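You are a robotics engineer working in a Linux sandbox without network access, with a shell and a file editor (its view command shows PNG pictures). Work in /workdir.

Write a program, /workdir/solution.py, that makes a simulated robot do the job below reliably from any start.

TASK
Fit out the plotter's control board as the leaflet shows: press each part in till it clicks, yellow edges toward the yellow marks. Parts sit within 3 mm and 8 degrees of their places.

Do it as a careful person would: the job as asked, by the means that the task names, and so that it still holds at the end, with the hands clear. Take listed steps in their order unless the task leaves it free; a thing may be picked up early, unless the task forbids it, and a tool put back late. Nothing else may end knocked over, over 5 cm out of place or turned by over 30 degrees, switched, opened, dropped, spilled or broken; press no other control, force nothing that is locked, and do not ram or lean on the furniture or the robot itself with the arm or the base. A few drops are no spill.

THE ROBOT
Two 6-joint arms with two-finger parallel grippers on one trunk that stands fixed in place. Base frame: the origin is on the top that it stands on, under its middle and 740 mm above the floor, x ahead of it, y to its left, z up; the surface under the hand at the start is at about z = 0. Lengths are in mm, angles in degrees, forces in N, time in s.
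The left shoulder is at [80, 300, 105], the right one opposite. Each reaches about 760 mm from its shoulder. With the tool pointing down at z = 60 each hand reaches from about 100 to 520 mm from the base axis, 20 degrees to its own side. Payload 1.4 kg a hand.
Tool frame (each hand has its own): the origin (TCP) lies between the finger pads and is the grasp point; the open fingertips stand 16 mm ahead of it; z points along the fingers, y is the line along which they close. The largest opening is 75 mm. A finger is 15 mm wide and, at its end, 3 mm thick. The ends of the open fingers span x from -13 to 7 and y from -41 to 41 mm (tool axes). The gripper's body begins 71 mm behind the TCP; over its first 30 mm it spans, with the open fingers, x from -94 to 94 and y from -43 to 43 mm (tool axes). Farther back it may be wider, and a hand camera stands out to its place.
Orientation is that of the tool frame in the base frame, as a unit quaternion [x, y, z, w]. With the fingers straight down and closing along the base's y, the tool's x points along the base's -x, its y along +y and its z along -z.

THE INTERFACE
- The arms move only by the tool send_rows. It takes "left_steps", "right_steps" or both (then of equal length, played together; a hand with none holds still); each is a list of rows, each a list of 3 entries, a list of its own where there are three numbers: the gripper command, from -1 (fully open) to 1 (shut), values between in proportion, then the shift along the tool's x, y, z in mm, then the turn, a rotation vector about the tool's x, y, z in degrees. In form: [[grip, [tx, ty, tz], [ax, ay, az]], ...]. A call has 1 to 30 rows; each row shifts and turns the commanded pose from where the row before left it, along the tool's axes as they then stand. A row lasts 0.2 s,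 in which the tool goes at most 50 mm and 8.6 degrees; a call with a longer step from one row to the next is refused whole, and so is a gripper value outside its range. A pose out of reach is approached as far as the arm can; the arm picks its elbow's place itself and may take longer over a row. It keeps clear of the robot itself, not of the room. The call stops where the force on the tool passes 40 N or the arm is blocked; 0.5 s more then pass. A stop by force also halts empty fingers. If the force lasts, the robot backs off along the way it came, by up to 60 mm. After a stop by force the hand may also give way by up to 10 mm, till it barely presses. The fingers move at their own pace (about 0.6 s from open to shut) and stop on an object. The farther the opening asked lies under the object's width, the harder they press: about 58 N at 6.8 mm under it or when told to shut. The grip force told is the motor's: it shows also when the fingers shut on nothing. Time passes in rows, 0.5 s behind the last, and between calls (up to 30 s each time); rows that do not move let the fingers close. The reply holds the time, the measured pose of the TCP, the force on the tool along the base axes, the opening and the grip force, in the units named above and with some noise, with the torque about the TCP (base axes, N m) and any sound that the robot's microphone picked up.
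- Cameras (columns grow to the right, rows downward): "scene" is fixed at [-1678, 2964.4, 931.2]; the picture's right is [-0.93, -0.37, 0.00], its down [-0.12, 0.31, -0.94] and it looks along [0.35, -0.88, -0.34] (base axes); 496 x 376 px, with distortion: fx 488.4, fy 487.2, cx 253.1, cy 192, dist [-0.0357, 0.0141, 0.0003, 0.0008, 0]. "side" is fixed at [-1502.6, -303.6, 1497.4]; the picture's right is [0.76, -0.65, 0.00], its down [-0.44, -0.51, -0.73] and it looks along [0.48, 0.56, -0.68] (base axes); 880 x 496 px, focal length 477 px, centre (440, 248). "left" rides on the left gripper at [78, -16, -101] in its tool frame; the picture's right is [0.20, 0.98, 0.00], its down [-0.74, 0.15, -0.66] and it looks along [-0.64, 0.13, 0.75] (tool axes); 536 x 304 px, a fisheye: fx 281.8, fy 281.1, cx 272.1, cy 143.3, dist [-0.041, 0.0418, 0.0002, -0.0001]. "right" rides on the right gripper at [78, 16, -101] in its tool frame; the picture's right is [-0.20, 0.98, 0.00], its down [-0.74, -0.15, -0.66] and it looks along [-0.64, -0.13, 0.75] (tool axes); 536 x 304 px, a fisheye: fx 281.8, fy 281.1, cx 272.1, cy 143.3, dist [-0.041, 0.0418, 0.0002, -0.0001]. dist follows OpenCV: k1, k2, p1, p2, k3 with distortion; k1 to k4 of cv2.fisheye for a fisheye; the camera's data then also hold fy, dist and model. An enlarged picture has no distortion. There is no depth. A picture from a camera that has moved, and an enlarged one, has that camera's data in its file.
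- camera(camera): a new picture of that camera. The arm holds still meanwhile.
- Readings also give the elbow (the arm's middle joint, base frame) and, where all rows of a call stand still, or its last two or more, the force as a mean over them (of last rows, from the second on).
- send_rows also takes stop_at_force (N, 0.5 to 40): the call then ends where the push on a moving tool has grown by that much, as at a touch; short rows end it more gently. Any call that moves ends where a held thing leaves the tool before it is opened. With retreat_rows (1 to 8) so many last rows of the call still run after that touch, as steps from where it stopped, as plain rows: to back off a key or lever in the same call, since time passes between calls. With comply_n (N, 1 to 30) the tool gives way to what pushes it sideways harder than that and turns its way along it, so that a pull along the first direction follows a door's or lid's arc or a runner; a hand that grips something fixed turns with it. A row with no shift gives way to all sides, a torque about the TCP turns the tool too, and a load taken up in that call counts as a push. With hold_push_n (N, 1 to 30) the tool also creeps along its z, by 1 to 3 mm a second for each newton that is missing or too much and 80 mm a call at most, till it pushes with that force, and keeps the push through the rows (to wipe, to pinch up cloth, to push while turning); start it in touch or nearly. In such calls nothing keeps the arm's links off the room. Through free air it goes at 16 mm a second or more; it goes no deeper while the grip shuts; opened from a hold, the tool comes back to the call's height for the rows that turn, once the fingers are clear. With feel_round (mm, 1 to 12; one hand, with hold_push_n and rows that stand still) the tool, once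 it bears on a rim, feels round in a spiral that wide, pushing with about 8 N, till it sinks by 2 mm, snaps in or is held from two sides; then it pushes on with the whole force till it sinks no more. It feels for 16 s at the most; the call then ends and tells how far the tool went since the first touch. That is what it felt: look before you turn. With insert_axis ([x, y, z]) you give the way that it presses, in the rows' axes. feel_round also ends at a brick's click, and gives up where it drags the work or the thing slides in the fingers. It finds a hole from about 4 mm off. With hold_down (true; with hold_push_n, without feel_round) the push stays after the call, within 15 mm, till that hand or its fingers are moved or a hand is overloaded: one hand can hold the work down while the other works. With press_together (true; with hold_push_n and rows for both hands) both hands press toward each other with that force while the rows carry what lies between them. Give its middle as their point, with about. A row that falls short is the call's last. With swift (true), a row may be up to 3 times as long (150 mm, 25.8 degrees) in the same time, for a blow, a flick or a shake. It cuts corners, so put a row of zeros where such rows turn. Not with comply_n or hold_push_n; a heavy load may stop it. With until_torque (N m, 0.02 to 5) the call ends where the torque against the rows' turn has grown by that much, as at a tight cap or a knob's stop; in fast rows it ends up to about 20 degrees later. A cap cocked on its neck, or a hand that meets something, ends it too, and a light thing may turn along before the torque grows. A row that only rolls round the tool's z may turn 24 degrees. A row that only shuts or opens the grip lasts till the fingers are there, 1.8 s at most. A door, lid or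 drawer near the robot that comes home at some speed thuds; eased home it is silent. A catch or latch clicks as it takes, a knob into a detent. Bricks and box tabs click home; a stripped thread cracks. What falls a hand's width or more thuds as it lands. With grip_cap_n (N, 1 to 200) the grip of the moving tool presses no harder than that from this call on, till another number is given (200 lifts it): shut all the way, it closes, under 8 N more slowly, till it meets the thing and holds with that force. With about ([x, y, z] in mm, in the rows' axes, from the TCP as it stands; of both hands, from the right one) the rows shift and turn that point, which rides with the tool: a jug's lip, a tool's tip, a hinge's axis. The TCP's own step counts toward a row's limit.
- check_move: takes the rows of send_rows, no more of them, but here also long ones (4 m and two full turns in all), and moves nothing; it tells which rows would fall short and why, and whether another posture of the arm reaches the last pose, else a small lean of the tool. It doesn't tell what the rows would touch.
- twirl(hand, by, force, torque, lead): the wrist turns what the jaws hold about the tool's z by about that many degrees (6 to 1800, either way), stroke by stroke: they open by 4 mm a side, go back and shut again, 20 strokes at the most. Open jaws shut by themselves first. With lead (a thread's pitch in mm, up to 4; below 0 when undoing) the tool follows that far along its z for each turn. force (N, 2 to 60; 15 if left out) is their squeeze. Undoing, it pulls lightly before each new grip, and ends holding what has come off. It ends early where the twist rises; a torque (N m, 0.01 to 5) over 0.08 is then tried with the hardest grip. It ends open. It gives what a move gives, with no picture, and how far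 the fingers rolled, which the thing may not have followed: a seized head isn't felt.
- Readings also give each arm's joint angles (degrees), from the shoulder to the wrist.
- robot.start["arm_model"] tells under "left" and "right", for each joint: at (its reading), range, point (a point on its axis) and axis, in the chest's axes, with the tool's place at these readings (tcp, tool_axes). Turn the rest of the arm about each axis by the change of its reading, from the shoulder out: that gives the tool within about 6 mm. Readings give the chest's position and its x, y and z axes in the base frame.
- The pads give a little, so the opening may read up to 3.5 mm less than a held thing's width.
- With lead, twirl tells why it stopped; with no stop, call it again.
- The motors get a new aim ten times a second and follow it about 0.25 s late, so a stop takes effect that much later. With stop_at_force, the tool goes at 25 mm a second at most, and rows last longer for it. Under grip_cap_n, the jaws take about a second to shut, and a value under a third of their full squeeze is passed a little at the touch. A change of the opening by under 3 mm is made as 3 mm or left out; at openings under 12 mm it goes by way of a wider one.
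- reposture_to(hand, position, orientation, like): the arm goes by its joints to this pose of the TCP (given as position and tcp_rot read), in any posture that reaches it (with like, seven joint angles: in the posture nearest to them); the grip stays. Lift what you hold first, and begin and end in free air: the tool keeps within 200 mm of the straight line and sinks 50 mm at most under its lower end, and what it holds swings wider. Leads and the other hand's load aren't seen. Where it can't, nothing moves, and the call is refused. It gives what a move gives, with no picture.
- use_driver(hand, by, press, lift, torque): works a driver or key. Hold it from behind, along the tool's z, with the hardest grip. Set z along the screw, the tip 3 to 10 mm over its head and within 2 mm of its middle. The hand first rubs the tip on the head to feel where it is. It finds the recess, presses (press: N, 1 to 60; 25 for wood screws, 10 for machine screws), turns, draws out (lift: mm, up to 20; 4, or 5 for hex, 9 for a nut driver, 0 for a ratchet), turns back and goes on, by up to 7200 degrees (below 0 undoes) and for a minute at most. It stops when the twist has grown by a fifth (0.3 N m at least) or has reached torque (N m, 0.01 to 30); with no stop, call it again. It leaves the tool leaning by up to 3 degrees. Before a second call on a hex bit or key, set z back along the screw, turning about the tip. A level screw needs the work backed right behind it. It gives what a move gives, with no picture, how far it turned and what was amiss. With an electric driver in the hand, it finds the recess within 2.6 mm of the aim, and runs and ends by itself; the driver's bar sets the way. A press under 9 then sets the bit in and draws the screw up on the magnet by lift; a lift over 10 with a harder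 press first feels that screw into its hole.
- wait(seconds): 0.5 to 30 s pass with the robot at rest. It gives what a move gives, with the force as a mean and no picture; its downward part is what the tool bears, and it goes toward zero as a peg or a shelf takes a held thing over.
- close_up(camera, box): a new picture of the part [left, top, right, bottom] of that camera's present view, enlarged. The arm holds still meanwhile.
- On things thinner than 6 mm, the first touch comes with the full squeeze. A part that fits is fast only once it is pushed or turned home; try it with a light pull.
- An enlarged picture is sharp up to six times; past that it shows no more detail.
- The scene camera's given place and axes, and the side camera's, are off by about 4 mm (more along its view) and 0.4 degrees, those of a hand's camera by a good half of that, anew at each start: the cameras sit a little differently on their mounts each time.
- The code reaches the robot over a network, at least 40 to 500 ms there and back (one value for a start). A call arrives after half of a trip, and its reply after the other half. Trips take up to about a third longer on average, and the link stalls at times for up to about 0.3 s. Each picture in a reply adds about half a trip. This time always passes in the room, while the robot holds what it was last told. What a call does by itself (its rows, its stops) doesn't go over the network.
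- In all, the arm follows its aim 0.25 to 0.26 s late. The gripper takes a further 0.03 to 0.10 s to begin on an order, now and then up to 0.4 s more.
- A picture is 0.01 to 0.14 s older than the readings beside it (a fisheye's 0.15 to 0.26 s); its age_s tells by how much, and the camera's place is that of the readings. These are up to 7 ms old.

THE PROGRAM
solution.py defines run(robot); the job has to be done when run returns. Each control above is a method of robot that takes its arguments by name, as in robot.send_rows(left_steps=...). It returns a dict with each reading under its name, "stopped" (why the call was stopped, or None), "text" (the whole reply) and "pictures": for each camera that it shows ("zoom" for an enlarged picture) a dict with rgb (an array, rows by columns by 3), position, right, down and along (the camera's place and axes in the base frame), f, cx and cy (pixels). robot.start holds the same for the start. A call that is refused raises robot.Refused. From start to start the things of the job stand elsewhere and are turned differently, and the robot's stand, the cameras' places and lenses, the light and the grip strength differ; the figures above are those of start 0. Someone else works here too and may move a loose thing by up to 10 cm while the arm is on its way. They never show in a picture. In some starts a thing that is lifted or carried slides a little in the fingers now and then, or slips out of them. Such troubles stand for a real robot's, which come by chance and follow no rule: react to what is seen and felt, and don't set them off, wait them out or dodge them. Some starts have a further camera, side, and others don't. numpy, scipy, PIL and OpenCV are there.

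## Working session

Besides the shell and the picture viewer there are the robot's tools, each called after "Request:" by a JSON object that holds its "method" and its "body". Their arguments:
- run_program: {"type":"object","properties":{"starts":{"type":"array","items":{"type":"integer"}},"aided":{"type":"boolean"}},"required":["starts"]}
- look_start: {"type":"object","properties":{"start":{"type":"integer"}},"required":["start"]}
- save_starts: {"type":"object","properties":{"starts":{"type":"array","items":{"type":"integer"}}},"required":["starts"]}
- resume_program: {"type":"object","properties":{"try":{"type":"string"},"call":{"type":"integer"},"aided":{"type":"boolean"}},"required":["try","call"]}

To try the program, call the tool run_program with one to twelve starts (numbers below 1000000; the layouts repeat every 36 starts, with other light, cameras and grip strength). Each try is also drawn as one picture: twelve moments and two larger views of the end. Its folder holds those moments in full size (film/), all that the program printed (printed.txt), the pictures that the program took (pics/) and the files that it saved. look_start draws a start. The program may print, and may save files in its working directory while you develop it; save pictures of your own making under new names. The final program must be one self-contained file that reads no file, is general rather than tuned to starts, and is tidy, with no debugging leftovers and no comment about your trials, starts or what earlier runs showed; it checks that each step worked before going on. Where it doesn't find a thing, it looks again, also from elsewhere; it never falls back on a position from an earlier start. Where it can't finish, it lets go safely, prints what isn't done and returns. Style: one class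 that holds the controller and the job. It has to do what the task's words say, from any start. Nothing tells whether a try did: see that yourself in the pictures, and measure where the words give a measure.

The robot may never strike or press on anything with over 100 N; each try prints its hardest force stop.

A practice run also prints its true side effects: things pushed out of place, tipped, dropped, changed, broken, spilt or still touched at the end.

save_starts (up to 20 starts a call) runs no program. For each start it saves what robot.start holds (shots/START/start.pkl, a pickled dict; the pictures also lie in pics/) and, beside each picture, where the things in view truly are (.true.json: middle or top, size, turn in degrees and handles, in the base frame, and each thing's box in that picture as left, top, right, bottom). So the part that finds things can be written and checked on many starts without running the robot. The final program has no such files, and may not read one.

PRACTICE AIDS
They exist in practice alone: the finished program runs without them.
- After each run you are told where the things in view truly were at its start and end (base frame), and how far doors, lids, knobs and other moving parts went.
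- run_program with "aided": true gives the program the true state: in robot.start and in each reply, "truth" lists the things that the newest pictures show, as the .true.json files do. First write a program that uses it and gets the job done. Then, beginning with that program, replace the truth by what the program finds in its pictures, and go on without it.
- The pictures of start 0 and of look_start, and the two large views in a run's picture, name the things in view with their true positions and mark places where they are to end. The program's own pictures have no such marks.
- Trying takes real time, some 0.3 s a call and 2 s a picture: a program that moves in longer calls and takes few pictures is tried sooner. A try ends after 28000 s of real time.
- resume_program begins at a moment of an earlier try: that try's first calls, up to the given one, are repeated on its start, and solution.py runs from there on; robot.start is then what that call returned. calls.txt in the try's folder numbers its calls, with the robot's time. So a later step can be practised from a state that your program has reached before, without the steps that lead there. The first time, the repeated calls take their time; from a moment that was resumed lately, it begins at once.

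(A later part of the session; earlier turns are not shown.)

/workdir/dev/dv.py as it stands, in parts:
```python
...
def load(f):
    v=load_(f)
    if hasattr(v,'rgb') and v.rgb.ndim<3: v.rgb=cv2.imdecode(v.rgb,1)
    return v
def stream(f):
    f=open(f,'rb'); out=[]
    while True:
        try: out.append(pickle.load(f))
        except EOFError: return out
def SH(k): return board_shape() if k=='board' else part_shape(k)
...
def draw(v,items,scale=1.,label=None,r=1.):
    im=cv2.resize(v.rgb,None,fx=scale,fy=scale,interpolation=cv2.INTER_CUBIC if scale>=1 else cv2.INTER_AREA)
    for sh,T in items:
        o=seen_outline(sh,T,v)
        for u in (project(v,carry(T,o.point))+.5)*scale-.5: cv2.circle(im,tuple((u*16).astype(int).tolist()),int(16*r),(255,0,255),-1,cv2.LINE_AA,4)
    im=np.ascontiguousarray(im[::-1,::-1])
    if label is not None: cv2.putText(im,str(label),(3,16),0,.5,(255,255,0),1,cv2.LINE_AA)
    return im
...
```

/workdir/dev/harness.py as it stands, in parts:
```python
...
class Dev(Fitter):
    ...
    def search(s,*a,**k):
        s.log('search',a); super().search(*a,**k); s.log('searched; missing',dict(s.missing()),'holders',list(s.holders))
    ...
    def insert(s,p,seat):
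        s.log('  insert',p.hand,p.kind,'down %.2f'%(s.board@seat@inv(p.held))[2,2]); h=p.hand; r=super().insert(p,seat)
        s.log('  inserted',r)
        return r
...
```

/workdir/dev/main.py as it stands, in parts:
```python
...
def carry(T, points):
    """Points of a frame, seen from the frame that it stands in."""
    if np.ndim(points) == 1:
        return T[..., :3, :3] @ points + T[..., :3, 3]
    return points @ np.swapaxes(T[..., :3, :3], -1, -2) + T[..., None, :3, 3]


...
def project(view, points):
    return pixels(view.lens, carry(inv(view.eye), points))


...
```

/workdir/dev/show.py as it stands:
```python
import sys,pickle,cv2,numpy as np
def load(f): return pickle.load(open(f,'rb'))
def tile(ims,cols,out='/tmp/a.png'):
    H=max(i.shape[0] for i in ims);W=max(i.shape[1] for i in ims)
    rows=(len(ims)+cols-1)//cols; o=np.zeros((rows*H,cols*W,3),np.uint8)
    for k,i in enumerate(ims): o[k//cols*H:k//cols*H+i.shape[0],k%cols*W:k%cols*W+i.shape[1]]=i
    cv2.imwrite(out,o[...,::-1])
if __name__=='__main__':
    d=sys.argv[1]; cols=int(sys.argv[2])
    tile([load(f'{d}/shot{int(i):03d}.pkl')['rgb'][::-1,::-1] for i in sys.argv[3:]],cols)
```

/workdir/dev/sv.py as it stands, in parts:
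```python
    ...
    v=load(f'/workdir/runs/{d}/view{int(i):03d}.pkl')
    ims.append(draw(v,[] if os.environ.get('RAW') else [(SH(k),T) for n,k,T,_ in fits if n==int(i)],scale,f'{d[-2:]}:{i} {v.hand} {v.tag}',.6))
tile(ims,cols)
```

Request:
{"method": "run_program", "body": {"starts": [1,3,10,14,4,6,9,16], "aided": true}}

```text
start 1: the program ran to its end; ended at 445 s after 60 calls; force stops 0; side effects: none; picture: runs/035_start1/film.png
truly, at the start (base frame, mm): controller module middle [377.0, -157.0, 20.0], turned 37.0 degrees; display module middle [581.0, -356.0, 8.0], turned -18.0 degrees; stepper driver module middle [335.0, 318.0, 13.0], turned 119.0 degrees; stepper driver module middle [453.0, -13.0, 13.0], turned 110.0 degrees; purple fuse middle [464.0, 87.0, 2.0], turned -132.0 degrees; relay middle [164.0, -177.0, 8.0], turned -11.0 degrees; motor plug middle [453.0, -233.0, 7.0], turned 147.0 degrees; motor plug middle [434.0, -309.0, 7.0], turned -78.0 degrees; motor plug middle [485.0, -485.0, 7.0], turned -6.0 degrees; power plug middle [329.0, -244.0, 11.0], turned 88.0 degrees; menu knob middle [480.0, -129.0, 9.0], turned 80.0 degrees; parts holder middle [315.0, -390.0, 8.0], turned -90.0 degrees; parts holder middle [315.0, 150.0, 8.0], turned -90.0 degrees; leaflet middle [647.0, -30.0, 133.0], turned -93.0 degrees
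truly, at the end (base frame, mm): controller module middle [382.0, -157.0, 20.0], turned 37.0 degrees; display module middle [581.0, -356.0, 8.0], turned -18.0 degrees; stepper driver module middle [335.0, 318.0, 13.0], turned 119.0 degrees; stepper driver module middle [453.0, -13.0, 13.0], turned 110.0 degrees; purple fuse middle [464.0, 87.0, 2.0], turned -132.0 degrees; relay middle [164.0, -177.0, 8.0], turned -11.0 degrees; motor plug middle [453.0, -233.0, 7.0], turned 147.0 degrees; motor plug middle [434.0, -309.0, 7.0], turned -78.0 degrees; motor plug middle [485.0, -485.0, 7.0], turned -6.0 degrees; power plug middle [329.0, -244.0, 11.0], turned 88.0 degrees; menu knob middle [480.0, -129.0, 9.0], turned 80.0 degrees; parts holder middle [315.0, -390.0, 8.0], turned -90.0 degrees; parts holder middle [315.0, 150.0, 8.0], turned -90.0 degrees

start 3: the program ran to its end; ended at 438 s after 56 calls; force stops 0; side effects: none; picture: runs/035_start3/film.png
truly, at the start (base frame, mm): controller module middle [293.0, 189.0, 9.0], turned 95.0 degrees; display module middle [349.0, -134.0, 8.0], turned -106.0 degrees; stepper driver module middle [344.0, 160.0, 11.0], turned 89.0 degrees; stepper driver module middle [437.0, 378.0, 13.0], turned 147.0 degrees; relay middle [398.0, -153.0, 8.0], turned 11.0 degrees; motor plug middle [413.0, -331.0, 7.0], turned 6.0 degrees; motor plug middle [307.0, -62.0, 21.0], turned 27.0 degrees; motor plug middle [462.0, -158.0, 7.0], turned 176.0 degrees; power plug middle [445.0, 37.0, 6.0], turned -70.0 degrees; menu knob middle [462.0, 129.0, 9.0], turned 111.0 degrees; parts holder middle [315.0, 300.0, 8.0], turned -90.0 degrees; parts holder middle [315.0, -240.0, 8.0], turned -90.0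 degrees; leaflet middle [638.0, 63.0, 133.0], turned -95.0 degrees
truly, at the end (base frame, mm): controller module middle [293.0, 189.0, 9.0], turned 95.0 degrees; display module middle [349.0, -134.0, 8.0], turned -106.0 degrees; stepper driver module middle [344.0, 160.0, 11.0], turned 89.0 degrees; stepper driver module middle [437.0, 378.0, 13.0], turned 147.0 degrees; relay middle [398.0, -153.0, 8.0], turned 11.0 degrees; motor plug middle [413.0, -331.0, 7.0], turned 6.0 degrees; motor plug middle [305.0, -73.0, 21.0], turned 11.0 degrees; motor plug middle [462.0, -158.0, 7.0], turned 176.0 degrees; power plug middle [445.0, 37.0, 6.0], turned -70.0 degrees; menu knob middle [462.0, 129.0, 9.0], turned 111.0 degrees; parts holder middle [315.0, 300.0, 8.0], turned -90.0 degrees; parts holder middle [315.0, -240.0, 8.0], turned -90.0 degrees

start 10: the program ran to its end; ended at 441 s after 60 calls; force stops 0; side effects: none; picture: runs/035_start10/film.png
truly, at the start (base frame, mm): controller module middle [404.0, 102.0, 20.0], turned 176.0 degrees; stepper driver module middle [382.0, 281.0, 13.0], turned 146.0 degrees; stepper driver module middle [266.0, 170.0, 10.0], turned 121.0 degrees; stepper driver module middle [302.0, 420.0, 7.0], turned 53.0 degrees; purple fuse middle [405.0, 203.0, 2.0], turned 36.0 degrees; relay middle [321.0, -278.0, 24.0], turned 88.0 degrees; motor plug middle [490.0, -354.0, 7.0], turned 145.0 degrees; motor plug middle [454.0, -88.0, 7.0], turned 149.0 degrees; motor plug middle [310.0, 27.0, 21.0], turned 79.0 degrees; power plug middle [453.0, -241.0, 6.0], turned 87.0 degrees; menu knob middle [460.0, -7.0, 9.0], turned -61.0 degrees; parts holder middle [311.0, -218.0, 8.0], turned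 -102.0 degrees; parts holder middle [233.0, 332.0, 8.0], turned -108.0 degrees; leaflet middle [613.0, 122.0, 133.0], turned -83.0 degrees
truly, at the end (base frame, mm): controller module middle [404.0, 102.0, 20.0], turned 176.0 degrees; stepper driver module middle [382.0, 281.0, 13.0], turned 146.0 degrees; stepper driver module middle [266.0, 170.0, 10.0], turned 121.0 degrees; stepper driver module middle [302.0, 420.0, 7.0], turned 53.0 degrees; purple fuse middle [405.0, 203.0, 2.0], turned 36.0 degrees; relay middle [321.0, -278.0, 24.0], turned 88.0 degrees; motor plug middle [490.0, -354.0, 7.0], turned 145.0 degrees; motor plug middle [454.0, -88.0, 7.0], turned 149.0 degrees; motor plug middle [312.0, 36.0, 21.0], turned 80.0 degrees; power plug middle [453.0, -241.0, 6.0], turned 87.0 degrees; menu knob middle [460.0, -7.0, 9.0], turned -61.0 degrees; parts holder middle [233.0, 332.0, 8.0], turned -108.0 degrees; parts holder middle [311.0, -218.0, 8.0], turned -102.0 degrees

start 14: the program ran to its end; ended at 447 s after 53 calls; force stops 0; side effects: none; picture: runs/035_start14/film.png
truly, at the start (base frame, mm): controller module middle [351.0, 260.0, 12.0], turned -6.0 degrees; display module middle [165.0, 10.0, 8.0], turned -97.0 degrees; stepper driver module middle [475.0, -149.0, 13.0], turned 21.0 degrees; stepper driver module middle [224.0, 221.0, 12.0], turned 121.0 degrees; purple fuse middle [388.0, 105.0, 2.0], turned 169.0 degrees; relay middle [220.0, -178.0, 10.0], turned 130.0 degrees; motor plug middle [447.0, 78.0, 7.0], turned -130.0 degrees; motor plug middle [317.0, -144.0, 21.0], turned 133.0 degrees; motor plug middle [265.0, -277.0, 8.0], turned -131.0 degrees; power plug middle [441.0, -372.0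, 6.0], turned 91.0 degrees; parts holder middle [278.0, 235.0, 8.0], turned -84.0 degrees; parts holder middle [289.0, -387.0, 8.0], turned -102.0 degrees; leaflet middle [607.0, -142.0, 133.0], turned -87.0 degrees
truly, at the end (base frame, mm): controller module middle [351.0, 260.0, 12.0], turned -6.0 degrees; display module middle [165.0, 10.0, 8.0], turned -97.0 degrees; stepper driver module middle [475.0, -149.0, 13.0], turned 21.0 degrees; stepper driver module middle [224.0, 221.0, 12.0], turned 121.0 degrees; purple fuse middle [388.0, 105.0, 2.0], turned 169.0 degrees; relay middle [220.0, -178.0, 10.0], turned 130.0 degrees; motor plug middle [447.0, 78.0, 7.0], turned -130.0 degrees; motor plug middle [310.0, -148.0, 21.0], turned 130.0 degrees; power plug middle [441.0, -372.0, 6.0], turned 91.0 degrees; parts holder middle [289.0, -387.0, 8.0], turned -102.0 degrees; parts holder middle [278.0, 235.0, 8.0], turned -84.0 degrees

start 4: the program ran to its end; ended at 768 s after 885 calls; force stops 0; side effects: board brain0 is still touched; picture: runs/035_start4/film.png
truly, at the start (base frame, mm): stepper driver module middle [505.0, 343.0, 13.0], turned 175.0 degrees; stepper driver module middle [232.0, 411.0, 12.0], turned -67.0 degrees; stepper driver module middle [406.0, 450.0, 13.0], turned 31.0 degrees; purple fuse middle [275.0, 546.0, 7.0], turned -80.0 degrees; relay middle [508.0, 182.0, 8.0], turned 128.0 degrees; motor plug middle [446.0, 121.0, 7.0], turned -108.0 degrees; motor plug middle [509.0, 22.0, 7.0], turned 54.0 degrees; motor plug middle [460.0, 34.0, 7.0], turned 170.0 degrees; power plug middle [495.0, 110.0, 6.0], turned 151.0 degrees; menu knob middle [455.0, 234.0, 9.0], turned -16.0 degrees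; parts holder middle [255.0, 467.0, 8.0], turned -108.0 degrees; leaflet middle [664.0, 245.0, 133.0], turned -90.0 degrees; parts holder middle [315.0, -40.0, 8.0], turned -90.0 degrees
truly, at the end (base frame, mm): controller module middle [281.0, 297.0, 58.0], turned -92.0 degrees; display module middle [171.0, 197.0, 8.0], turned -78.0 degrees; stepper driver module middle [505.0, 343.0, 13.0], turned 175.0 degrees; stepper driver module middle [232.0, 411.0, 12.0], turned -67.0 degrees; stepper driver module middle [406.0, 450.0, 13.0], turned 31.0 degrees; purple fuse middle [275.0, 546.0, 7.0], turned -80.0 degrees; relay middle [508.0, 182.0, 8.0], turned 128.0 degrees; motor plug middle [446.0, 121.0, 7.0], turned -108.0 degrees; motor plug middle [509.0, 22.0, 7.0], turned 54.0 degrees; motor plug middle [460.0, 34.0, 7.0], turned 170.0 degrees; power plug middle [495.0, 110.0, 6.0], turned 151.0 degrees; menu knob middle [455.0, 234.0, 9.0], turned -16.0 degrees; parts holder middle [255.0, 467.0, 8.0], turned -108.0 degrees; parts holder middle [315.0, -40.0, 8.0], turned -90.0 degrees; leaflet middle [664.0, 245.0, 133.0], turned -90.0 degrees

start 6: the program ran to its end; ended at 927 s after 963 calls; force stops 0; side effects: board power0 is still touched; picture: runs/035_start6/film.png
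truly, at the start (base frame, mm): controller module middle [445.0, 289.0, 9.0], turned -9.0 degrees; display module middle [191.0, 188.0, 8.0], turned 149.0 degrees; stepper driver module middle [167.0, 344.0, 13.0], turned 122.0 degrees; stepper driver module middle [264.0, 403.0, 12.0], turned -97.0 degrees; stepper driver module middle [435.0, 462.0, 13.0], turned 73.0 degrees; purple fuse middle [492.0, 125.0, 2.0], turned 142.0 degrees; relay middle [470.0, -282.0, 8.0], turned 27.0 degrees; motor plug middle [375.0, -145.0, 7.0], turned 30.0 degrees; motor plug middle [571.0, -199.0, 7.0], turned 71.0 degrees; power plug middle [321.0, -166.0, 7.0], turned 44.0 degrees; menu knob middle [443.0, -154.0, 9.0], turned 158.0 degrees; parts holder middle [315.0, 350.0, 8.0], turned -90.0 degrees; parts holder middle [237.0, -182.0, 8.0], turned -57.0 degrees; leaflet middle [638.0, 81.0, 133.0], turned -88.0 degrees
truly, at the end (base frame, mm): controller module middle [434.0, 249.0, 9.0], turned -106.0 degrees; display module middle [191.0, 188.0, 8.0], turned 149.0 degrees; stepper driver module middle [167.0, 344.0, 13.0], turned 122.0 degrees; stepper driver module middle [264.0, 403.0, 12.0], turned -97.0 degrees; stepper driver module middle [170.0, -78.0, 13.0], turned 52.0 degrees; purple fuse middle [492.0, 125.0, 2.0], turned 142.0 degrees; relay middle [331.0, -10.0, 36.0], turned -91.0 degrees; motor plug middle [375.0, -145.0, 7.0], turned 30.0 degrees; motor plug middle [160.0, -179.0, 11.0], turned -158.0 degrees; motor plug middle [571.0, -199.0, 7.0], turned 71.0 degrees; power plug middle [378.0, 14.0, 61.0], turned -90.0 degrees; menu knob middle [443.0, -154.0, 9.0], turned 158.0 degrees; parts holder middle [237.0, -182.0, 8.0], turned -57.0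 degrees; leaflet middle [638.0, 81.0, 133.0], turned -88.0 degrees; parts holder middle [315.0, 350.0, 8.0], turned -90.0 degrees

start 9: the program ran to its end; ended at 873 s after 937 calls; force stops 0; side effects: board screen0 is still touched; picture: runs/035_start9/film.png
truly, at the start (base frame, mm): display module middle [504.0, -308.0, 8.0], turned 10.0 degrees; stepper driver module middle [374.0, -47.0, 12.0], turned -6.0 degrees; stepper driver module middle [458.0, -77.0, 13.0], turned -136.0 degrees; stepper driver module middle [434.0, 95.0, 13.0], turned -121.0 degrees; purple fuse middle [396.0, 6.0, 2.0], turned -1.0 degrees; relay middle [338.0, -387.0, 16.0], turned -112.0 degrees; motor plug middle [452.0, -428.0, 7.0], turned -120.0 degrees; motor plug middle [302.0, -355.0, 12.0], turned 147.0 degrees; motor plug middle [399.0, -304.0, 8.0], turned -12.0 degrees; power plug middle [481.0, -180.0, 6.0], turned -153.0 degrees; menu knob middle [174.0, -489.0, 9.0], turned 10.0 degrees; parts holder middle [300.0, -407.0, 8.0], turned -97.0 degrees; parts holder middle [315.0, 100.0, 8.0], turned -90.0 degrees; leaflet middle [644.0, -116.0, 133.0], turned -92.0 degrees
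truly, at the end (base frame, mm): display module middle [284.0, -182.0, 54.0], turned -90.0 degrees; stepper driver module middle [374.0, -47.0, 12.0], turned -6.0 degrees; stepper driver module middle [458.0, -77.0, 13.0], turned -136.0 degrees; stepper driver module middle [434.0, 95.0, 13.0], turned -121.0 degrees; purple fuse middle [396.0, 6.0, 2.0], turned -1.0 degrees; relay middle [338.0, -387.0, 16.0], turned -112.0 degrees; motor plug middle [452.0, -428.0, 7.0], turned -120.0 degrees; motor plug middle [302.0, -355.0, 12.0], turned 147.0 degrees; motor plug middle [399.0, -304.0, 8.0], turned -12.0 degrees; power plug middle [481.0, -180.0, 6.0], turned -153.0 degrees; menu knob middle [189.0, -62.0, 9.0], turned 65.0 degrees; parts holder middle [315.0, 100.0, 8.0], turned -90.0 degrees; parts holder middle [300.0, -407.0, 8.0], turned -97.0 degrees; leaflet middle [644.0, -116.0, 133.0], turned -92.0 degrees

start 16: the program ran to its end; ended at 1013 s after 838 calls; force stops 0; side effects: board brain0 is still touched; picture: runs/035_start16/film.png
truly, at the start (base frame, mm): display module middle [463.0, -147.0, 8.0], turned 114.0 degrees; stepper driver module middle [440.0, 21.0, 13.0], turned 64.0 degrees; relay middle [424.0, -69.0, 8.0], turned 152.0 degrees; motor plug middle [336.0, -155.0, 8.0], turned -31.0 degrees; power plug middle [332.0, -430.0, 6.0], turned -178.0 degrees; menu knob middle [417.0, -246.0, 9.0], turned -168.0 degrees; parts holder middle [265.0, -290.0, 8.0], turned -90.0 degrees; parts holder middle [265.0, 250.0, 8.0], turned -90.0 degrees; leaflet middle [603.0, -44.0, 133.0], turned -88.0 degrees
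truly, at the end (base frame, mm): controller module middle [233.0, 46.0, 55.0], turned -90.0 degrees; display module middle [463.0, -147.0, 8.0], turned 114.0 degrees; stepper driver module middle [440.0, 21.0, 13.0], turned 64.0 degrees; stepper driver module middle [107.0, -17.0, 13.0], turned 146.0 degrees; purple fuse middle [241.0, 118.0, 2.0], turned 119.0 degrees; relay middle [281.0, -96.0, 32.0], turned -90.0 degrees; motor plug middle [184.0, -79.0, 10.0], turned -178.0 degrees; motor plug middle [327.0, 60.0, 31.0], turned -91.0 degrees; menu knob middle [233.0, -100.0, 35.0], turned -77.0 degrees; parts holder middle [265.0, 250.0, 8.0], turned -90.0 degrees; parts holder middle [265.0, -290.0, 8.0], turned -90.0 degrees; leaflet middle [603.0, -44.0, 133.0], turned -88.0 degrees
```

```bash
cd /workdir; for s in 1 3 10 14; do echo "== $s"; grep -v "^\S* \S* \S* \(down\|bear\)" runs/035_start$s/log.txt | awk '/   w /{printf "%.1f ",$5; next}{print}' | cut -c1-190; done; sed -n 1,45p runs/035_start16/log.txt | cut -c1-170
```

```text
== 1
[7 c4 v-1] PART controller [ 388 -159   23] up[-0. -0.  1.] low 13.5 y3.0 | d[11 -2  3] tilt 0 yaw 37.0
[10 c6 v0] look 0.88 1.19 dz -2.2 [37.3 52.4 -6.9] [  0.2   0.7 126.3] [([377.0, -157.0, 20.0], 37.0, 0)]
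[10 c6 v0] stroke dir [-0.3  1. ] brace -43.0 back -23.5 spread right 1 [0.2 0.2] w 4.5
[16 c10 v1] look 0.88 1.11 dz -1.2 [37.2 52.7 -6.6] [  1.3   0.2 126.9] [([377.0, -157.0, 20.0], 37.0, 0)]
[30 c21 v1]     bear [ -0.  -0. -12.] [-0.3 -2.5 -1.8] [0.9, 0.4, 11.7]
12.9 13.5 13.8 14.4 14.7 15.0 15.3 [227 c33 v2] look 0.90 1.17 dz -0.4 [37.1 55.3 -6.5] [ -0.4  -2.7 127.2] [([380.0, -157.0, 20.0], 37.0, 0)]
[227 c33 v2] stroke dir [-0.3  1. ] brace -46.0 back -23.5 spread right 1 [0.7 0.7] w 7.5
[231 c37 v3] look 0.90 1.12 dz -0.9 [37.  55.2 -6.6] [  0.4  -1.4 127.2] [([380.0, -157.0, 20.0], 37.0, 0)]
[244 c47 v3]     bear [ -0.  -0. -12.] [-0.1 -4.3 -2.9] [0.1, 0.3, 10.1]
15.9 16.5 17.1 17.4 18.0 18.3 18.6 [441 c59 v4] look 0.89 1.14 dz -0.3 [36.5 57.9 -6.4] [ -0.1  -3.  127.8] [([382.0, -157.0, 20.0], 37.0, 0)]
[445 c60 v4] END cpu 3 real 249
== 3
[7 c4 v-1] PART motor plug [308 -58  24] up[ 0. -0.  1.] low 11.9 y3.0 | d[1 4 3] tilt 0 yaw 27.0
[10 c6 v0] look 0.87 1.01 dz -2.3 [ 92.  -18.   -8.6] [ -0.3  -0.7 117.2] [([307.0, -62.0, 21.0], 27.0, 0)]
[10 c6 v0] stroke dir [ 1.  -0.2] brace -74.2 back -11.7 spread right 0 [1.6 1.6] w 47.5
[16 c10 v1] look 0.79 1.20 dz -1.8 [ 92.1 -18.   -8.6] [ -0.7  -1.6 117.1] [([307.0, -62.0, 21.0], 27.0, 0)]
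[29 c20 v1]     bear [ -0.  -0. -12.] [ 0.4 -0.7 -0.7] [0.3, 0.3, 11.4]
52.9 54.4 55.6 56.9 57.8 58.7 59.4 [225 c32 v2] look 0.81 1.24 dz -2.2 [ 97.6 -19.   -8.6] [ -0.   -0.8 110.8] [([306.0, -68.0, 21.0], 20.0, 0)]
[225 c32 v2] stroke dir [ 1.  -0.2] brace -79.6 back -11.1 spread right 0 [0.4 0.4] w 53.5
[228 c36 v3] look 0.82 1.24 dz -1.5 [ 97.6 -19.1  -8.6] [ -0.3  -0.7 109.8] [([306.0, -68.0, 21.0], 20.0, 0)]
[238 c43 v3]     bear [ -0.  -0. -12.] [-0.1 -0.6 -0.8] [2.9, 2.0, 13.1]
59.6 61.0 62.3 63.4 64.3 65.0 65.7 [433 c55 v4] look 0.82 1.22 dz -1.9 [102.8 -19.8  -8.6] [ -0.3  -0.9 102.4] [([305.0, -73.0, 21.0], 11.0, 0)]
[438 c56 v4] END cpu 3 real 225
== 10
[7 c4 v-1] PART motor plug [307  25  22] up[-0.  0.  1.] low 10.1 y3.0 | d[-3 -2  1] tilt 0 yaw 79.0
[10 c6 v0] look 0.83 1.18 dz -1.7 [  3.  -15.   -8.6] [ -0.5  -0.5 168.6] [([310.0, 27.0, 21.0], 79.0, 0)]
[10 c6 v0] stroke dir [-1.   0.2] brace 49.3 back -11.2 close left 1 [-0.5  0.7] w 65.5
[18 c11 v1] look 0.83 1.26 dz -2.0 [  2.9 -14.6  -8.6] [  0.1  -2.3 168.6] [([310.0, 27.0, 21.0], 79.0, 0)]
59.4 58.3 57.2 56.1 55.2 54.1 53.2 [226 c34 v2] look 0.82 1.26 dz -2.3 [ -2.9 -13.6  -8.6] [ -0.4  -1.7 171.1] [([311.0, 33.0, 21.0], 82.0, 0)]
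[226 c34 v2] stroke dir [-1.   0.2] brace 43.4 back -11.1 close left 1 [0.3 0.2] w 59.5
[230 c38 v3] look 0.83 1.28 dz -1.7 [ -3.3 -13.3  -8.4] [  0.8  -3.3 171.7] [([311.0, 33.0, 21.0], 82.0, 0)]
53.9 53.5 52.8 52.4 51.7 51.3 50.6 [437 c59 v4] look 0.83 1.29 dz -1.9 [ -6.5 -12.8  -8.5] [  0.4  -3.  170.3] [([312.0, 36.0, 21.0], 80.0, 0)]
[441 c60 v4] END cpu 4 real 270
== 14
[8 c4 v-1] PART motor plug [ 323 -146   22] up[ 0. -0.  1.] low 9.5 y3.0 | d[ 6 -2  1] tilt 0 yaw 133.0
[11 c6 v0] look 0.87 1.21 dz -2.2 [73.8 -7.8 -8.6] [  -0.3    1.4 -136.9] [([317.0, -144.0, 21.0], 133.0, 0)]
[11 c6 v0] stroke dir [ 0.3 -1. ] brace -53.6 back -11.1 spread right 0 [ 0.7 -0.7] w 27.5
[18 c10 v1] look 0.83 1.17 dz -1.4 [73.8 -7.8 -8.6] [   0.1    0.6 -136.5] [([317.0, -144.0, 21.0], 133.0, 0)]
[29 c17 v1]     bear [ -0.  -0. -12.] [-1.3 -0.8 -1.8] [-1.0, -0.7, 10.5]
33.8 34.9 36.0 37.0 37.9 38.7 39.4 [226 c29 v2] look 0.86 1.18 dz -1.7 [ 75.1 -12.7  -8.6] [   0.8    0.2 -143.2] [([312.0, -145.0, 21.0], 126.0, 0)]
[226 c29 v2] stroke dir [ 0.9 -0.4] brace -57.7 back -11.2 spread right 0 [0.7 0.7] w 31.5
[234 c33 v3] look 0.84 1.30 dz -1.1 [ 75.  -12.7  -8.6] [   0.6    0.6 -143.7] [([312.0, -145.0, 21.0], 126.0, 0)]
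[245 c40 v3]     bear [ -0.  -0. -12.] [ 0.6 -0.7 -2.2] [-2.0, -1.7, 9.8]
39.9 41.4 42.4 43.4 44.1 44.7 45.1 [443 c52 v4] look 0.87 1.29 dz -2.2 [ 77.7 -14.8  -8.6] [   0.4    0.3 -140. ] [([310.0, -148.0, 21.0], 130.0, 0)]
[447 c53 v4] END cpu 3 real 226
[8 c4 v-1] STEP 11 knob cpu 0 real 3
[8 c4 v-1]   take right knob [ 421 -246   10] up[ 0. -0.  1.] low 1.0 y1.0 | d[4 0 1] tilt 0 yaw -168.0 w 19.0 cost 6 down -1.00
[18 c7 v0]     track fit 0.75 col 0.75 yel 0 sh 1.00 n146 [ 0.1  1.8 -0.2  0.2  0.2 -0. ]
[21 c9 v1]     track fit 0.74 col 0.77 yel 0 sh 1.00 n146 [ 0.  -0.3  0.4  0.1  0.1  0.1]
[29 c15 v1]     clasp w 17.6/19.0 err [-0.6 -0.3  0.1 -0.1  0.2 -0. ]
[31 c17 v2]     inspect fit 0.72 col 0.74 yel 0 sh 0.88 n73 [-0.9  0.   0.1  0.3 -0.1  0. ] y1.0
[31 c17 v2] STEP 11 knob cpu 7 real 28
[31 c17 v2]   insert right knob down -1.00
[36 c19 v3]     inspect fit 0.57 col 0.85 yel 0 sh 0.88 n72 [-0.1 -0.   0.1  0.1 -0.   0. ] y1.0
[43 c21 v3]     watch d 339 el 0.40 own el 0.82 cos 0.28
[44 c24 v5]     fit b 0.79 0.76 p 0.70 rel [-1.9 -0.3 23.8] [-0.2  0.9  0.1] held [-0.8 -0.6  0.5] F [1.3, 0.0, 1.1]
[52 c31 v7]     fit b 0.78 0.76 p 0.74 rel [ 0.2  0.5 11.5] [-0.1  0.3  0. ] held [ 0.  -0.1 -0. ] F [0.3, -0.2, -1.6]
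[60 c38 v9]     fit b 0.78 0.77 p 0.75 rel [-0.   1.2 11.9] [-0.   0.4  0.1] held [ 0. -0.  0.] F [0.4, 1.7, 0.4]
[67 c45 v11]     fit b 0.79 0.77 p 0.76 rel [-1.3 -1.2 12.9] [-0.3  0.2 -0. ] held [0. 0. 0.] F [1.1, 0.8, 0.0]
[75 c52 v13]     fit b 0.78 0.77 p 0.73 rel [ 0.6 -0.2 11.6] [ 0.  -0.1 -0.2] held [-0. -0. -0.] F [-0.3, 0.8, -0.8]
[79 c56 v15]     fit b 0.78 0.77 p 0.73 rel [ 0.1 -1.3 10.5] [-0.2  0.1  0.1] held [ 0. -0. -0.] F [-1.0, 0.3, 6.4]
[84 c61 v17]     fit b 0.78 0.77 p 0.76 rel [-0.3 -0.  11.5] [0.1 0.2 0.1] held [0. 0. 0.] F [0.1, 0.3, -0.9]
[87 c65 v19]     fit b 0.78 0.76 p 0.77 rel [-0.7  0.9  3.1] [ 0.1  0.6 -0.2] held [-0. -0.  0.] F [-0.2, 0.1, 1.1]
[90 c66 v19]     bear [ -0.  -0. -14.] [ 0.4  0.2 -4.2] [0.2, 0.5, 10.6]
[90 c67 v19]   >> heard: snap
[92 c67 v19]     bear [ -0.  -0. -22.] [ 0.4  0.7 -5.4] [-0.6, 1.0, 19.9]
[97 c71 v19]   inserted True
[97 c71 v19] STEP 6 relay cpu 11 real 100
[97 c71 v19]   take left relay [426 -68   8] up[1. 0. 0.] low 0.1 y2.8 | d[2 1 0] tilt 90 yaw 152.0 w 22.1 cost 40 down -0.86
[107 c76 v20]     track fit 0.61 col 0.54 yel 0 sh 1.00 n297 [-3.   0.3 -2.4 -0.   0.5 -0. ]
[110 c78 v21]     track fit 0.64 col 0.64 yel 0 sh 1.00 n295 [0.1 0.4 0.4 0.5 0.6 0.1]
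[115 c81 v21]     clasp w 21.2/22.1 err [ 0.2  0.1  0.4 -0.3 -0.1  0.2]
[117 c83 v22]     inspect fit 0.70 col 0.16 yel 0 sh 0.83 n169 [-1.2  0.1 -0.3 -0.5  0.3 -0.1] y3.5
[117 c83 v22] STEP 6 relay cpu 13 real 114
[117 c83 v22]   hand_over left w 15.6 cost 5 angle 119 [ 33.   8.  97.  58.  39. -99.]
[125 c86 v23]     inspect fit 0.68 col 0.05 yel 0 sh 0.83 n169 [ 0.  -0.  -0.   0.2  0.  -0.1] y3.5
[132 c89 v24]     track fit 0.80 col 0.64 yel 121 sh 0.86 n243 [-1.4 -0.  -0.3 -0.1  0.8  0. ]
[134 c91 v25]     track fit 0.76 col 0.48 yel 119 sh 0.85 n242 [ 0.  -0.3  0.8  0.2 -0.3 -0.3]
[136 c93 v26]     track fit 0.72 col 0.05 yel 129 sh 0.83 n242 [ 0.3  0.5 -0.1  0.1  0.2  0.1]
[145 c99 v26]     clasp w 14.8/15.6 err [-0.5 -0.7 -1.9 -0.2  0.3  0. ]
[155 c105 v27]     inspect fit 0.75 col 0.35 yel 129 sh 0.89 n205 [ 0.3 -0.1 -0.4 -0.2  0.1 -0.3] y7.5
[155 c105 v27] STEP 6 relay cpu 16 real 148
[155 c105 v27]   insert right relay down -0.96
[163 c108 v28]     inspect fit 0.66 col 0.41 yel 127 sh 0.90 n205 [ 0.1  0.1 -0.   0.5  0.1  0.1] y8.5
[170 c110 v28]     watch d 272 el 0.37 own el 0.68 cos 0.09
[172 c113 v30]     fit b 0.86 0.84 p 0.78 rel [-0.4 -0.5 22.8] [-0.2  1.7  0.6] held [ 0.3 -0.2 -0.5] F [0.5, 0.0, 1.8]
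[180 c120 v32]     fit b 0.87 0.84 p 0.78 rel [-0.2  0.7 11. ] [0.3 0.3 0.1] held [ 0.  -0.  -0.1] F [0.8, -0.6, -1.9]
[187 c127 v34]     fit b 0.87 0.84 p 0.77 rel [ 0.5  0.3 10.1] [ 0.  -0.1 -0.1] held [ 0. -0.  0.] F [-1.0, 0.2, 1.6]
[195 c134 v36]     fit b 0.87 0.83 p 0.78 rel [ 0.1 -0.2  9. ] [ 0.2  0.1 -0. ] held [-0. -0. -0.] F [-0.8, -1.5, -0.8]
[198 c138 v38]     fit b 0.88 0.83 p 0.75 rel [-1.   0.1  6.8] [0.3 0.3 0. ] held [ 0.   0.  -0.1] F [2.5, 0.6, 7.0]
```

```bash
cd /workdir && cat > dev/ins.py <<'E'
import sys,re
for d in sys.argv[1:]:
    out=''
    for l in open(f'/workdir/runs/{d}/log.txt'):
        t=l.split('] ',1)[-1].strip()
        if t.startswith('insert '): out+='\n'+l.split(']')[0][1:]+' '+t+': '
        elif t.startswith('fit b'):
            m=re.search(r'rel \[(.*?)\] \[(.*?)\].*F \[(.*)\]',t); r=[float(x) for x in m[1].split()]; F=float(m[3].split(',')[2])
            if F>3.5: out+='(%.1f %.1f z%.1f) '%tuple(r)
        elif t.startswith('bear'): out+='P '
        elif t.startswith(('>>','inserted','SETBACK')): out+=t[:60]+' '
    print(d,out)
E
python3 dev/ins.py 035_start4 035_start6 035_start9 035_start16 | cut -c1-260 | head -60
```

```text
035_start4 
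22 c17 v2 insert left controller down -1.00: (-2.5 -1.9 z9.0) (-2.4 -1.6 z9.0) (-2.4 -1.6 z9.0) (-2.3 -1.4 z9.1) (-2.3 -0.7 z9.0) (-1.9 -1.3 z9.1) (-1.6 0.2 z8.9) (-2.0 -1.4 z9.0) (-2.0 -1.4 z9.1) (-2.0 -1.3 z9.0) inserted False 
174 c193 v55 insert left controller down -1.00: (-0.5 0.2 z7.4) (0.4 0.2 z7.2) (-2.8 -0.6 z9.1) (-2.5 -0.6 z9.2) (-2.5 -0.5 z9.1) (-2.1 -0.4 z9.0) (-1.1 -1.5 z9.2) (-1.0 -1.4 z9.2) (-1.1 -1.4 z9.2) (-0.8 0.2 z8.4) inserted False 
318 c359 v104 insert left controller down -1.00: (0.3 -2.3 z9.2) (-2.3 -1.3 z8.9) (-0.6 0.1 z7.7) (-1.6 -1.3 z8.8) (-3.3 -1.3 z8.9) (-2.1 -0.9 z8.9) (-2.1 -0.8 z8.9) (-1.7 0.1 z8.9) inserted False 
473 c539 v157 insert left controller down -1.00: (-2.7 -1.7 z7.2) (-1.2 -1.2 z7.1) (-0.1 -0.2 z6.0) (-0.5 -2.4 z6.4) (-1.9 -1.0 z6.5) inserted False 
625 c716 v210 insert left controller down -1.00: (-1.5 -1.2 z7.5) (-1.3 -0.5 z7.6) (-1.0 -0.4 z7.5) (-1.7 -0.8 z7.3) (-2.2 0.5 z7.3) inserted False 
035_start6 
23 c17 v2 insert left controller down -1.00: SETBACK there is no place to watch from ['advance', 'insert' 
26 c19 v3 insert left controller down -1.00: SETBACK there is no place to watch from ['advance', 'insert' 
80 c54 v12 insert right stepper down -0.86: (-0.3 0.6 z3.6) P P >> stopped in row 6 (right hand): the arm was blocked P (-0.2 -2.8 z0.3) P P >> stopped in row 6 (right hand): the arm was blocked P SETBACK the part does not sit in the fingers as it should [' SE
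310 c250 v60 insert left relay down -0.96: (-0.1 -0.0 z5.5) (-0.2 -0.0 z5.9) (-0.3 -0.0 z5.5) (-0.3 -0.0 z5.7) (-0.4 -0.0 z5.9) inserted False 
377 c323 v83 insert left relay down -0.96: (0.1 0.1 z5.8) (0.0 0.1 z5.7) (0.0 0.1 z5.6) (-0.1 0.0 z5.6) (-0.3 0.0 z5.1) P >> heard: snap P inserted True 
514 c463 v120 insert left power plug down -0.97: (-2.6 1.2 z8.7) (-0.4 -0.2 z7.0) (-1.3 2.3 z8.6) (-2.9 0.9 z8.6) (-1.4 2.0 z8.6) inserted False 
641 c616 v167 insert left power plug down -0.96: (-0.1 -0.2 z6.5) (-2.9 0.1 z8.6) (-1.5 1.3 z8.1) (-1.3 -0.2 z7.9) inserted False 
790 c797 v220 insert left power plug down -0.96: (-1.2 -0.2 z7.8) (-0.8 -0.2 z7.1) (-2.0 1.5 z8.6) (0.2 1.4 z8.6) inserted False 
035_start9 
23 c15 v2 insert right knob down -1.00: SETBACK there is no place to watch from ['advance', 'insert' 
27 c17 v3 insert right knob down -1.00: SETBACK there is no place to watch from ['advance', 'insert' 
64 c41 v7 insert right display down -1.00: (-0.9 2.0 z5.8) (-0.2 -0.3 z6.4) (0.3 0.3 z6.4) (-0.2 1.9 z5.7) (-0.2 -0.3 z6.4) inserted False 
163 c151 v44 insert right display down -1.00: (-0.2 -0.2 z6.3) (0.6 -0.5 z6.3) (-0.3 0.2 z6.3) (0.4 -0.3 z6.3) (-0.0 2.0 z6.0) inserted False 
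287 c288 v87 insert right display down -1.00: (0.9 1.8 z6.2) (0.1 0.0 z6.6) (0.3 1.8 z5.9) (0.3 1.8 z5.8) inserted False 
436 c453 v140 insert right display down -1.00: (-0.6 1.8 z5.9) (0.6 1.8 z5.6) (0.1 1.8 z5.7) (0.2 -0.0 z6.5) (0.2 1.8 z5.7) inserted False 
575 c608 v187 insert right display down -1.00: (0.7 -0.1 z6.4) (0.5 1.8 z5.7) (-0.3 1.8 z5.5) (0.0 1.8 z5.5) (0.0 1.8 z5.8) inserted False 
732 c781 v238 insert right display down -0.99: (-0.6 2.0 z5.8) (0.5 1.9 z5.9) (-0.0 2.0 z5.7) (0.4 2.0 z5.6) (-0.4 1.9 z5.8) inserted False 
035_start16 
31 c17 v2 insert right knob down -1.00: (0.1 -1.3 z10.5) P >> heard: snap P inserted True 
155 c105 v27 insert right relay down -0.96: (-1.0 0.1 z6.8) (-0.7 0.0 z6.5) (-1.0 0.0 z6.9) (-0.1 0.1 z6.2) (-0.4 0.0 z5.8) inserted False 
289 c225 v68 insert right relay down -0.96: >> stopped in row 2 (right hand): the held thing left the to SETBACK the arm was stopped on its way ['advance', 'insert', 
298 c229 v68 insert right relay down -0.96: SETBACK the part has left the fingers ['advance', 'insert',  
367 c270 v79 insert left motor plug down -0.96: (-0.3 3.1 z8.4) (1.6 1.5 z8.1) (1.9 1.3 z8.2) (0.5 0.2 z6.6) (1.1 0.2 z7.6) inserted False 
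526 c413 v122 insert left motor plug down -0.96: (2.1 1.7 z8.3) (0.6 0.3 z6.7) (0.5 0.3 z6.5) (2.4 3.7 z8.5) (0.6 0.3 z6.7) inserted False 
703 c572 v169 insert left motor plug down -0.96: (0.8 0.2 z6.5) (0.1 0.2 z6.4) (1.7 0.2 z8.0) (0.3 0.2 z6.3) P >> heard: snap P inserted True 
868 c711 v207 insert left controller down -0.87: (1.0 -0.1 z6.1) (1.8 -0.1 z6.1) (-0.2 0.2 z5.0) (-0.0 -1.6 z5.0) (0.3 0.8 z5.5) inserted False 
```

```bash
cd /workdir && grep "fit b" runs/035_start4/log.txt | sed -n '1,7p;28,32p;100,103p' | cut -c1-150; grep "fit b" runs/035_start9/log.txt | sed -n '1,9p' | cut -c1-150; python3 - <<'E'
import sys; sys.path.insert(0,'/workdir/dev')
from dv import *
ims=[]
for d,ids in (('035_start4',(14,15)),('035_start9',(20,21))):
    fits=stream(f'/workdir/runs/{d}/fits.pkl')
    for i in ids:
        v=load(f'/workdir/runs/{d}/view{i:03d}.pkl'); it=[(SH(k),T) for n,k,T,_ in fits if n==i]
        im=draw(v,it,2,None,.8); c=1072-(project(v,carry(it[-1][1],5*Z))*2).astype(int)
        ims.append(np.ascontiguousarray(im[max(c[1]-200,0):c[1]+170,max(c[0]-260,0):c[0]+260]))
tile(ims,2)
E
```

```text
[31 c24 v5]     fit b 0.86 0.79 p 0.68 rel [-3.  -0.7 18.5] [1.2 2.2 0.2] held [-0.9  0.1  0.9] F [1.3, -0.8, 1.4]
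[36 c29 v7]     fit b 0.85 0.77 p 0.67 rel [-2.1 -1.   8.6] [-0.3  0.6  0.2] held [ 0.  -0.1 -0. ] F [1.5, -0.3, -0.6]
[42 c36 v9]     fit b 0.84 0.78 p 0.68 rel [-1.2 -1.3  8.9] [-0.8  0.6  0.1] held [-0.1  0.1 -0.2] F [-3.4, 0.4, -2.1]
[47 c43 v11]     fit b 0.85 0.77 p 0.67 rel [-1.4  0.3  9.1] [-0.2  0.6  0. ] held [-0.   0.1 -0.1] F [2.1, -1.5, 0.4]
[53 c50 v13]     fit b 0.84 0.79 p 0.67 rel [-2.4 -1.8  9. ] [-0.1  0.2  0.4] held [ 0. -0. -0.] F [-1.8, -0.6, -0.6]
[56 c54 v15]     fit b 0.85 0.78 p 0.68 rel [-2.5 -1.9  9. ] [-0.3  0.4  0. ] held [ 0.  -0.  -0.1] F [-0.1, 0.5, 6.0]
[64 c63 v17]     fit b 0.86 0.79 p 0.65 rel [-2.4 -1.6  9. ] [-0.1  0.3  0. ] held [ 0. -0. -0.] F [0.0, -0.2, 7.0]
[191 c209 v60]     fit b 0.84 0.78 p 0.68 rel [-1.2  0.3  9.2] [-0.   1.3  0.1] held [ 0.1 -0.2 -0.3] F [-0.3, -0.6, 0.5]
[197 c216 v62]     fit b 0.85 0.79 p 0.67 rel [-1.5  0.2  8.9] [-0.1  0.4  0.1] held [ 0.   0.1 -0.1] F [1.7, 0.6, 0.1]
[203 c223 v64]     fit b 0.85 0.79 p 0.68 rel [-1.3  0.3  8.8] [0.2 0.2 0.1] held [ 0.1 -0.1 -0.1] F [0.8, 0.9, 0.3]
[209 c230 v66]     fit b 0.86 0.79 p 0.68 rel [-1.4  0.2  8.9] [-0.   0.1  0. ] held [-0.   0.1  0. ] F [1.3, -1.1, 0.1]
[212 c234 v68]     fit b 0.84 0.79 p 0.66 rel [-0.5  0.2  7.4] [-0.1 -0.2  0.1] held [-0.  0.  0.] F [0.0, 0.0, 5.0]
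[612 c702 v206]     fit b 0.86 0.67 p 0.65 rel [-1.5 -1.1  8.1] [ 0.   0.  -0.2] held [-0.2 -0.   0.3] F [0.5, -0.3, -0.2]
[618 c709 v208]     fit b 0.85 0.79 p 0.60 rel [-2.5 -1.8  8.1] [-0.3  0.3 -0. ] held [-0.3  0.4  0.5] F [-3.0, -1.4, -1.9]
[621 c713 v210]     fit b 0.85 0.79 p 0.65 rel [-1.9 -1.   6.5] [-0.3 -0.   0.6] held [ 0.4 -0.4 -0.6] F [0.0, 1.7, 7.0]
[635 c725 v213]     fit b 0.87 0.82 p 0.65 rel [ 1.4 -2.1 20.4] [ 0.4 -0.1 -0.1] held [ 0.9 -0.1 -0.4] F [0.4, -1.8, 0.7]
[74 c48 v10]     fit b 0.77 0.80 p 0.79 rel [ 0.7  0.3 20. ] [ 0.5 -0.5 -0.2] held [-0.6 -0.1  0.7] F [0.5, 0.2, 2.0]
[80 c55 v12]     fit b 0.77 0.81 p 0.78 rel [-0.1 -0.2  8.9] [0.  0.2 0.3] held [-0.  0.  0.] F [-3.0, -0.6, -1.5]
[83 c59 v14]     fit b 0.76 0.81 p 0.78 rel [-0.9  2.   5.8] [0.7 0.4 0.2] held [-0.   0.1 -0.1] F [1.8, 0.0, 6.1]
[92 c68 v16]     fit b 0.77 0.82 p 0.79 rel [0.8 0.4 8.2] [ 0.1 -0.3  0.1] held [ 0. -0.  0.] F [-2.8, -1.3, 0.1]
[94 c71 v18]     fit b 0.77 0.82 p 0.79 rel [-0.2 -0.   8.4] [-0.1 -0.2  0. ] held [-0. -0. -0.] F [1.5, 0.8, 0.1]
[97 c75 v20]     fit b 0.76 0.83 p 0.78 rel [-0.2 -0.3  6.4] [-0.1  0.2  0. ] held [ 0.  0. -0.] F [1.2, 1.5, 5.3]
[105 c84 v22]     fit b 0.77 0.82 p 0.79 rel [ 0.4 -0.   8.7] [0.  0.2 0.1] held [-0.   0.   0.1] F [-1.4, 0.2, -0.1]
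[108 c88 v24]     fit b 0.77 0.82 p 0.79 rel [0.3 0.3 6.4] [ 0.1  0.  -0. ] held [ 0.  -0.  -0.1] F [0.3, 0.1, 6.3]
[113 c94 v26]     fit b 0.77 0.81 p 0.79 rel [0.8 1.  8.9] [ 0.1 -0.   0.2] held [-0.  -0.   0.1] F [-2.4, -1.0, -1.2]
```

View /tmp/a.png

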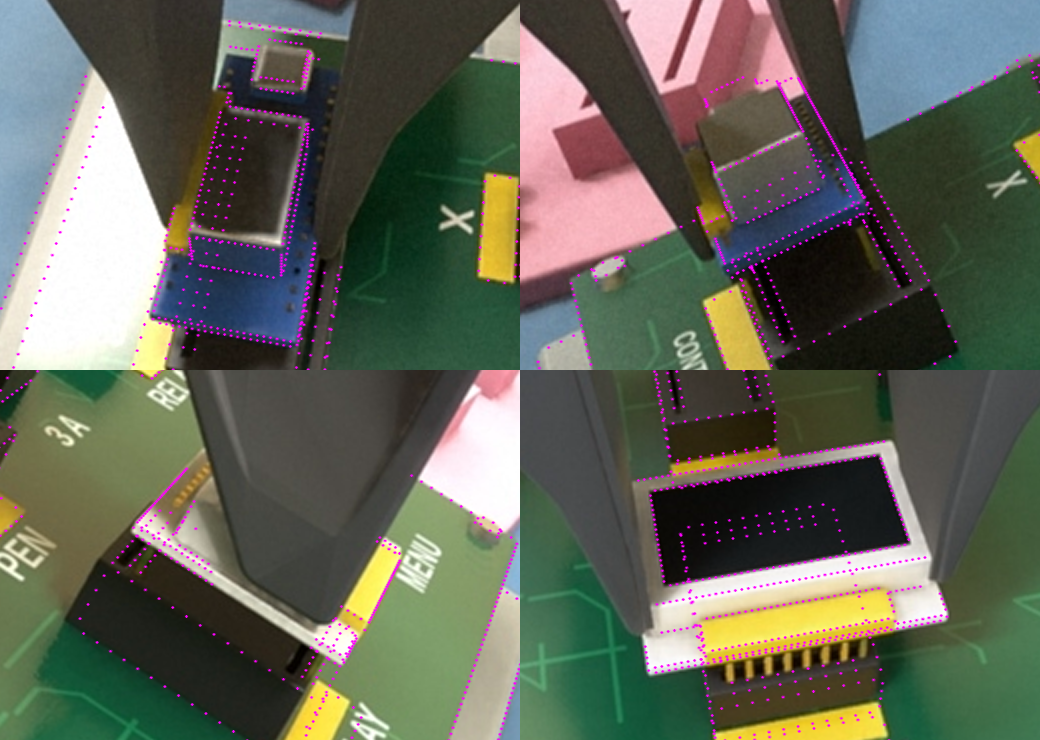

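```bash
cd /workdir && grep -n "fit b" runs/035_start16/log.txt | tail -12 | awk '{print $3,$9,$10,$11,$12,$13,$NF}' | tr '\n' ';'; cat > dev/crop.py <<'E'
import sys; sys.path.insert(0,'/workdir/dev')
from dv import *
ims=[]; d=None
for i in sys.argv[2:]:
    if ':' in i: d,i=i.split(':'); fits=stream(f'/workdir/runs/{d}/fits.pkl')
    i=int(i); v=load(f'/workdir/runs/{d}/view{i:03d}.pkl'); it=[(SH(k),T) for n,k,T,_ in fits if n==i]
    v.rgb=(255*(v.rgb/255)**float(os.environ.get('G',.55))).astype('u1')
    im=draw(v,[] if os.environ.get('RAW') else it[-1:],2,None,.7); c=1072-(project(v,carry(it[-1][1],5*Z))*2).astype(int); c=c.clip(170,900)
    im=np.ascontiguousarray(im[c[1]-150:c[1]+150,c[0]-170:c[0]+170]); cv2.putText(im,f'{d[-2:]}:{i}',(3,16),0,.5,(255,255,0),1,cv2.LINE_AA); ims.append(im)
tile(ims,int(sys.argv[1]))
E
RAW=1 python3 dev/crop.py 3 035_start4:15 68 210 035_start9:14 20 035_start16:220
```

```text
v224] 0.69 rel [-0.4 0. 6.6] 0.8];v226] 0.69 rel [-0.2 0.2 5. 5.6];v228] 0.70 rel [1.7 1.8 9.6] -0.6];v230] 0.70 rel [0.2 0.5 7.6] -0.9];v232] 0.70 rel [-0.9 0.1 8.5] -0.6];v234] 0.70 rel [-1.4 0.5 7.7] -0.7];v236] 0.62 rel [-0. -1.6 5. 5.1];v238] 0.70 rel [-0.1 0.8 6.8] -1.4];v240] 0.69 rel [-0.5 0.8 7.6] -0.2];v242] 0.69 rel [-0. 0.8 7.5] -0.5];v244] 0.69 rel [0.5 0.6 8.7] 1.1];v246] 0.70 rel [0.3 0.8 5.5] 4.7];
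```

View /tmp/a.png

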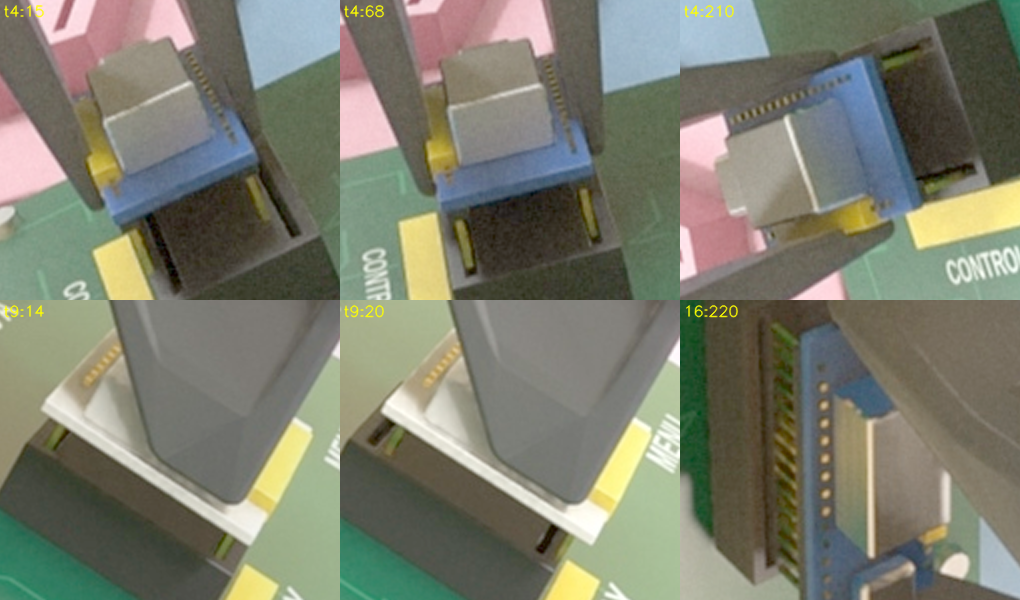

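```bash
cd /workdir && sed -i "s/else it\[-1:\],2/else it[:1] if os.environ.get('BOARD') else it[-1:],2/" dev/crop.py && BOARD=1 python3 dev/crop.py 3 035_start9:10 9 20 035_start4:4 5 15 && python3 - <<'E'
import json,glob,pickle
for s in (4,9,16):
    st=pickle.load(open(f'/workdir/runs/035_start{s}/start.pkl','rb'))
    print(s,{t['name']:t['size'] for t in st['truth'] if 'module' in t['name'] or 'plug' in t['name'] or 'relay' in t['name']})
E
```

```text
4 {'stepper driver module': [15.0, 21.0, 25.0], 'relay': [16.0, 22.0, 32.0], 'motor plug': [22.0, 13.0, 24.0], 'power plug': [13.0, 13.0, 24.0]}
9 {'display module': [38.0, 29.0, 16.0], 'stepper driver module': [15.0, 21.0, 25.0], 'relay': [16.0, 22.0, 32.0], 'motor plug': [22.0, 13.0, 24.0], 'power plug': [13.0, 13.0, 24.0]}
16 {'display module': [38.0, 29.0, 16.0], 'stepper driver module': [15.0, 21.0, 25.0], 'relay': [16.0, 22.0, 32.0], 'motor plug': [22.0, 13.0, 24.0], 'power plug': [13.0, 13.0, 24.0]}
```

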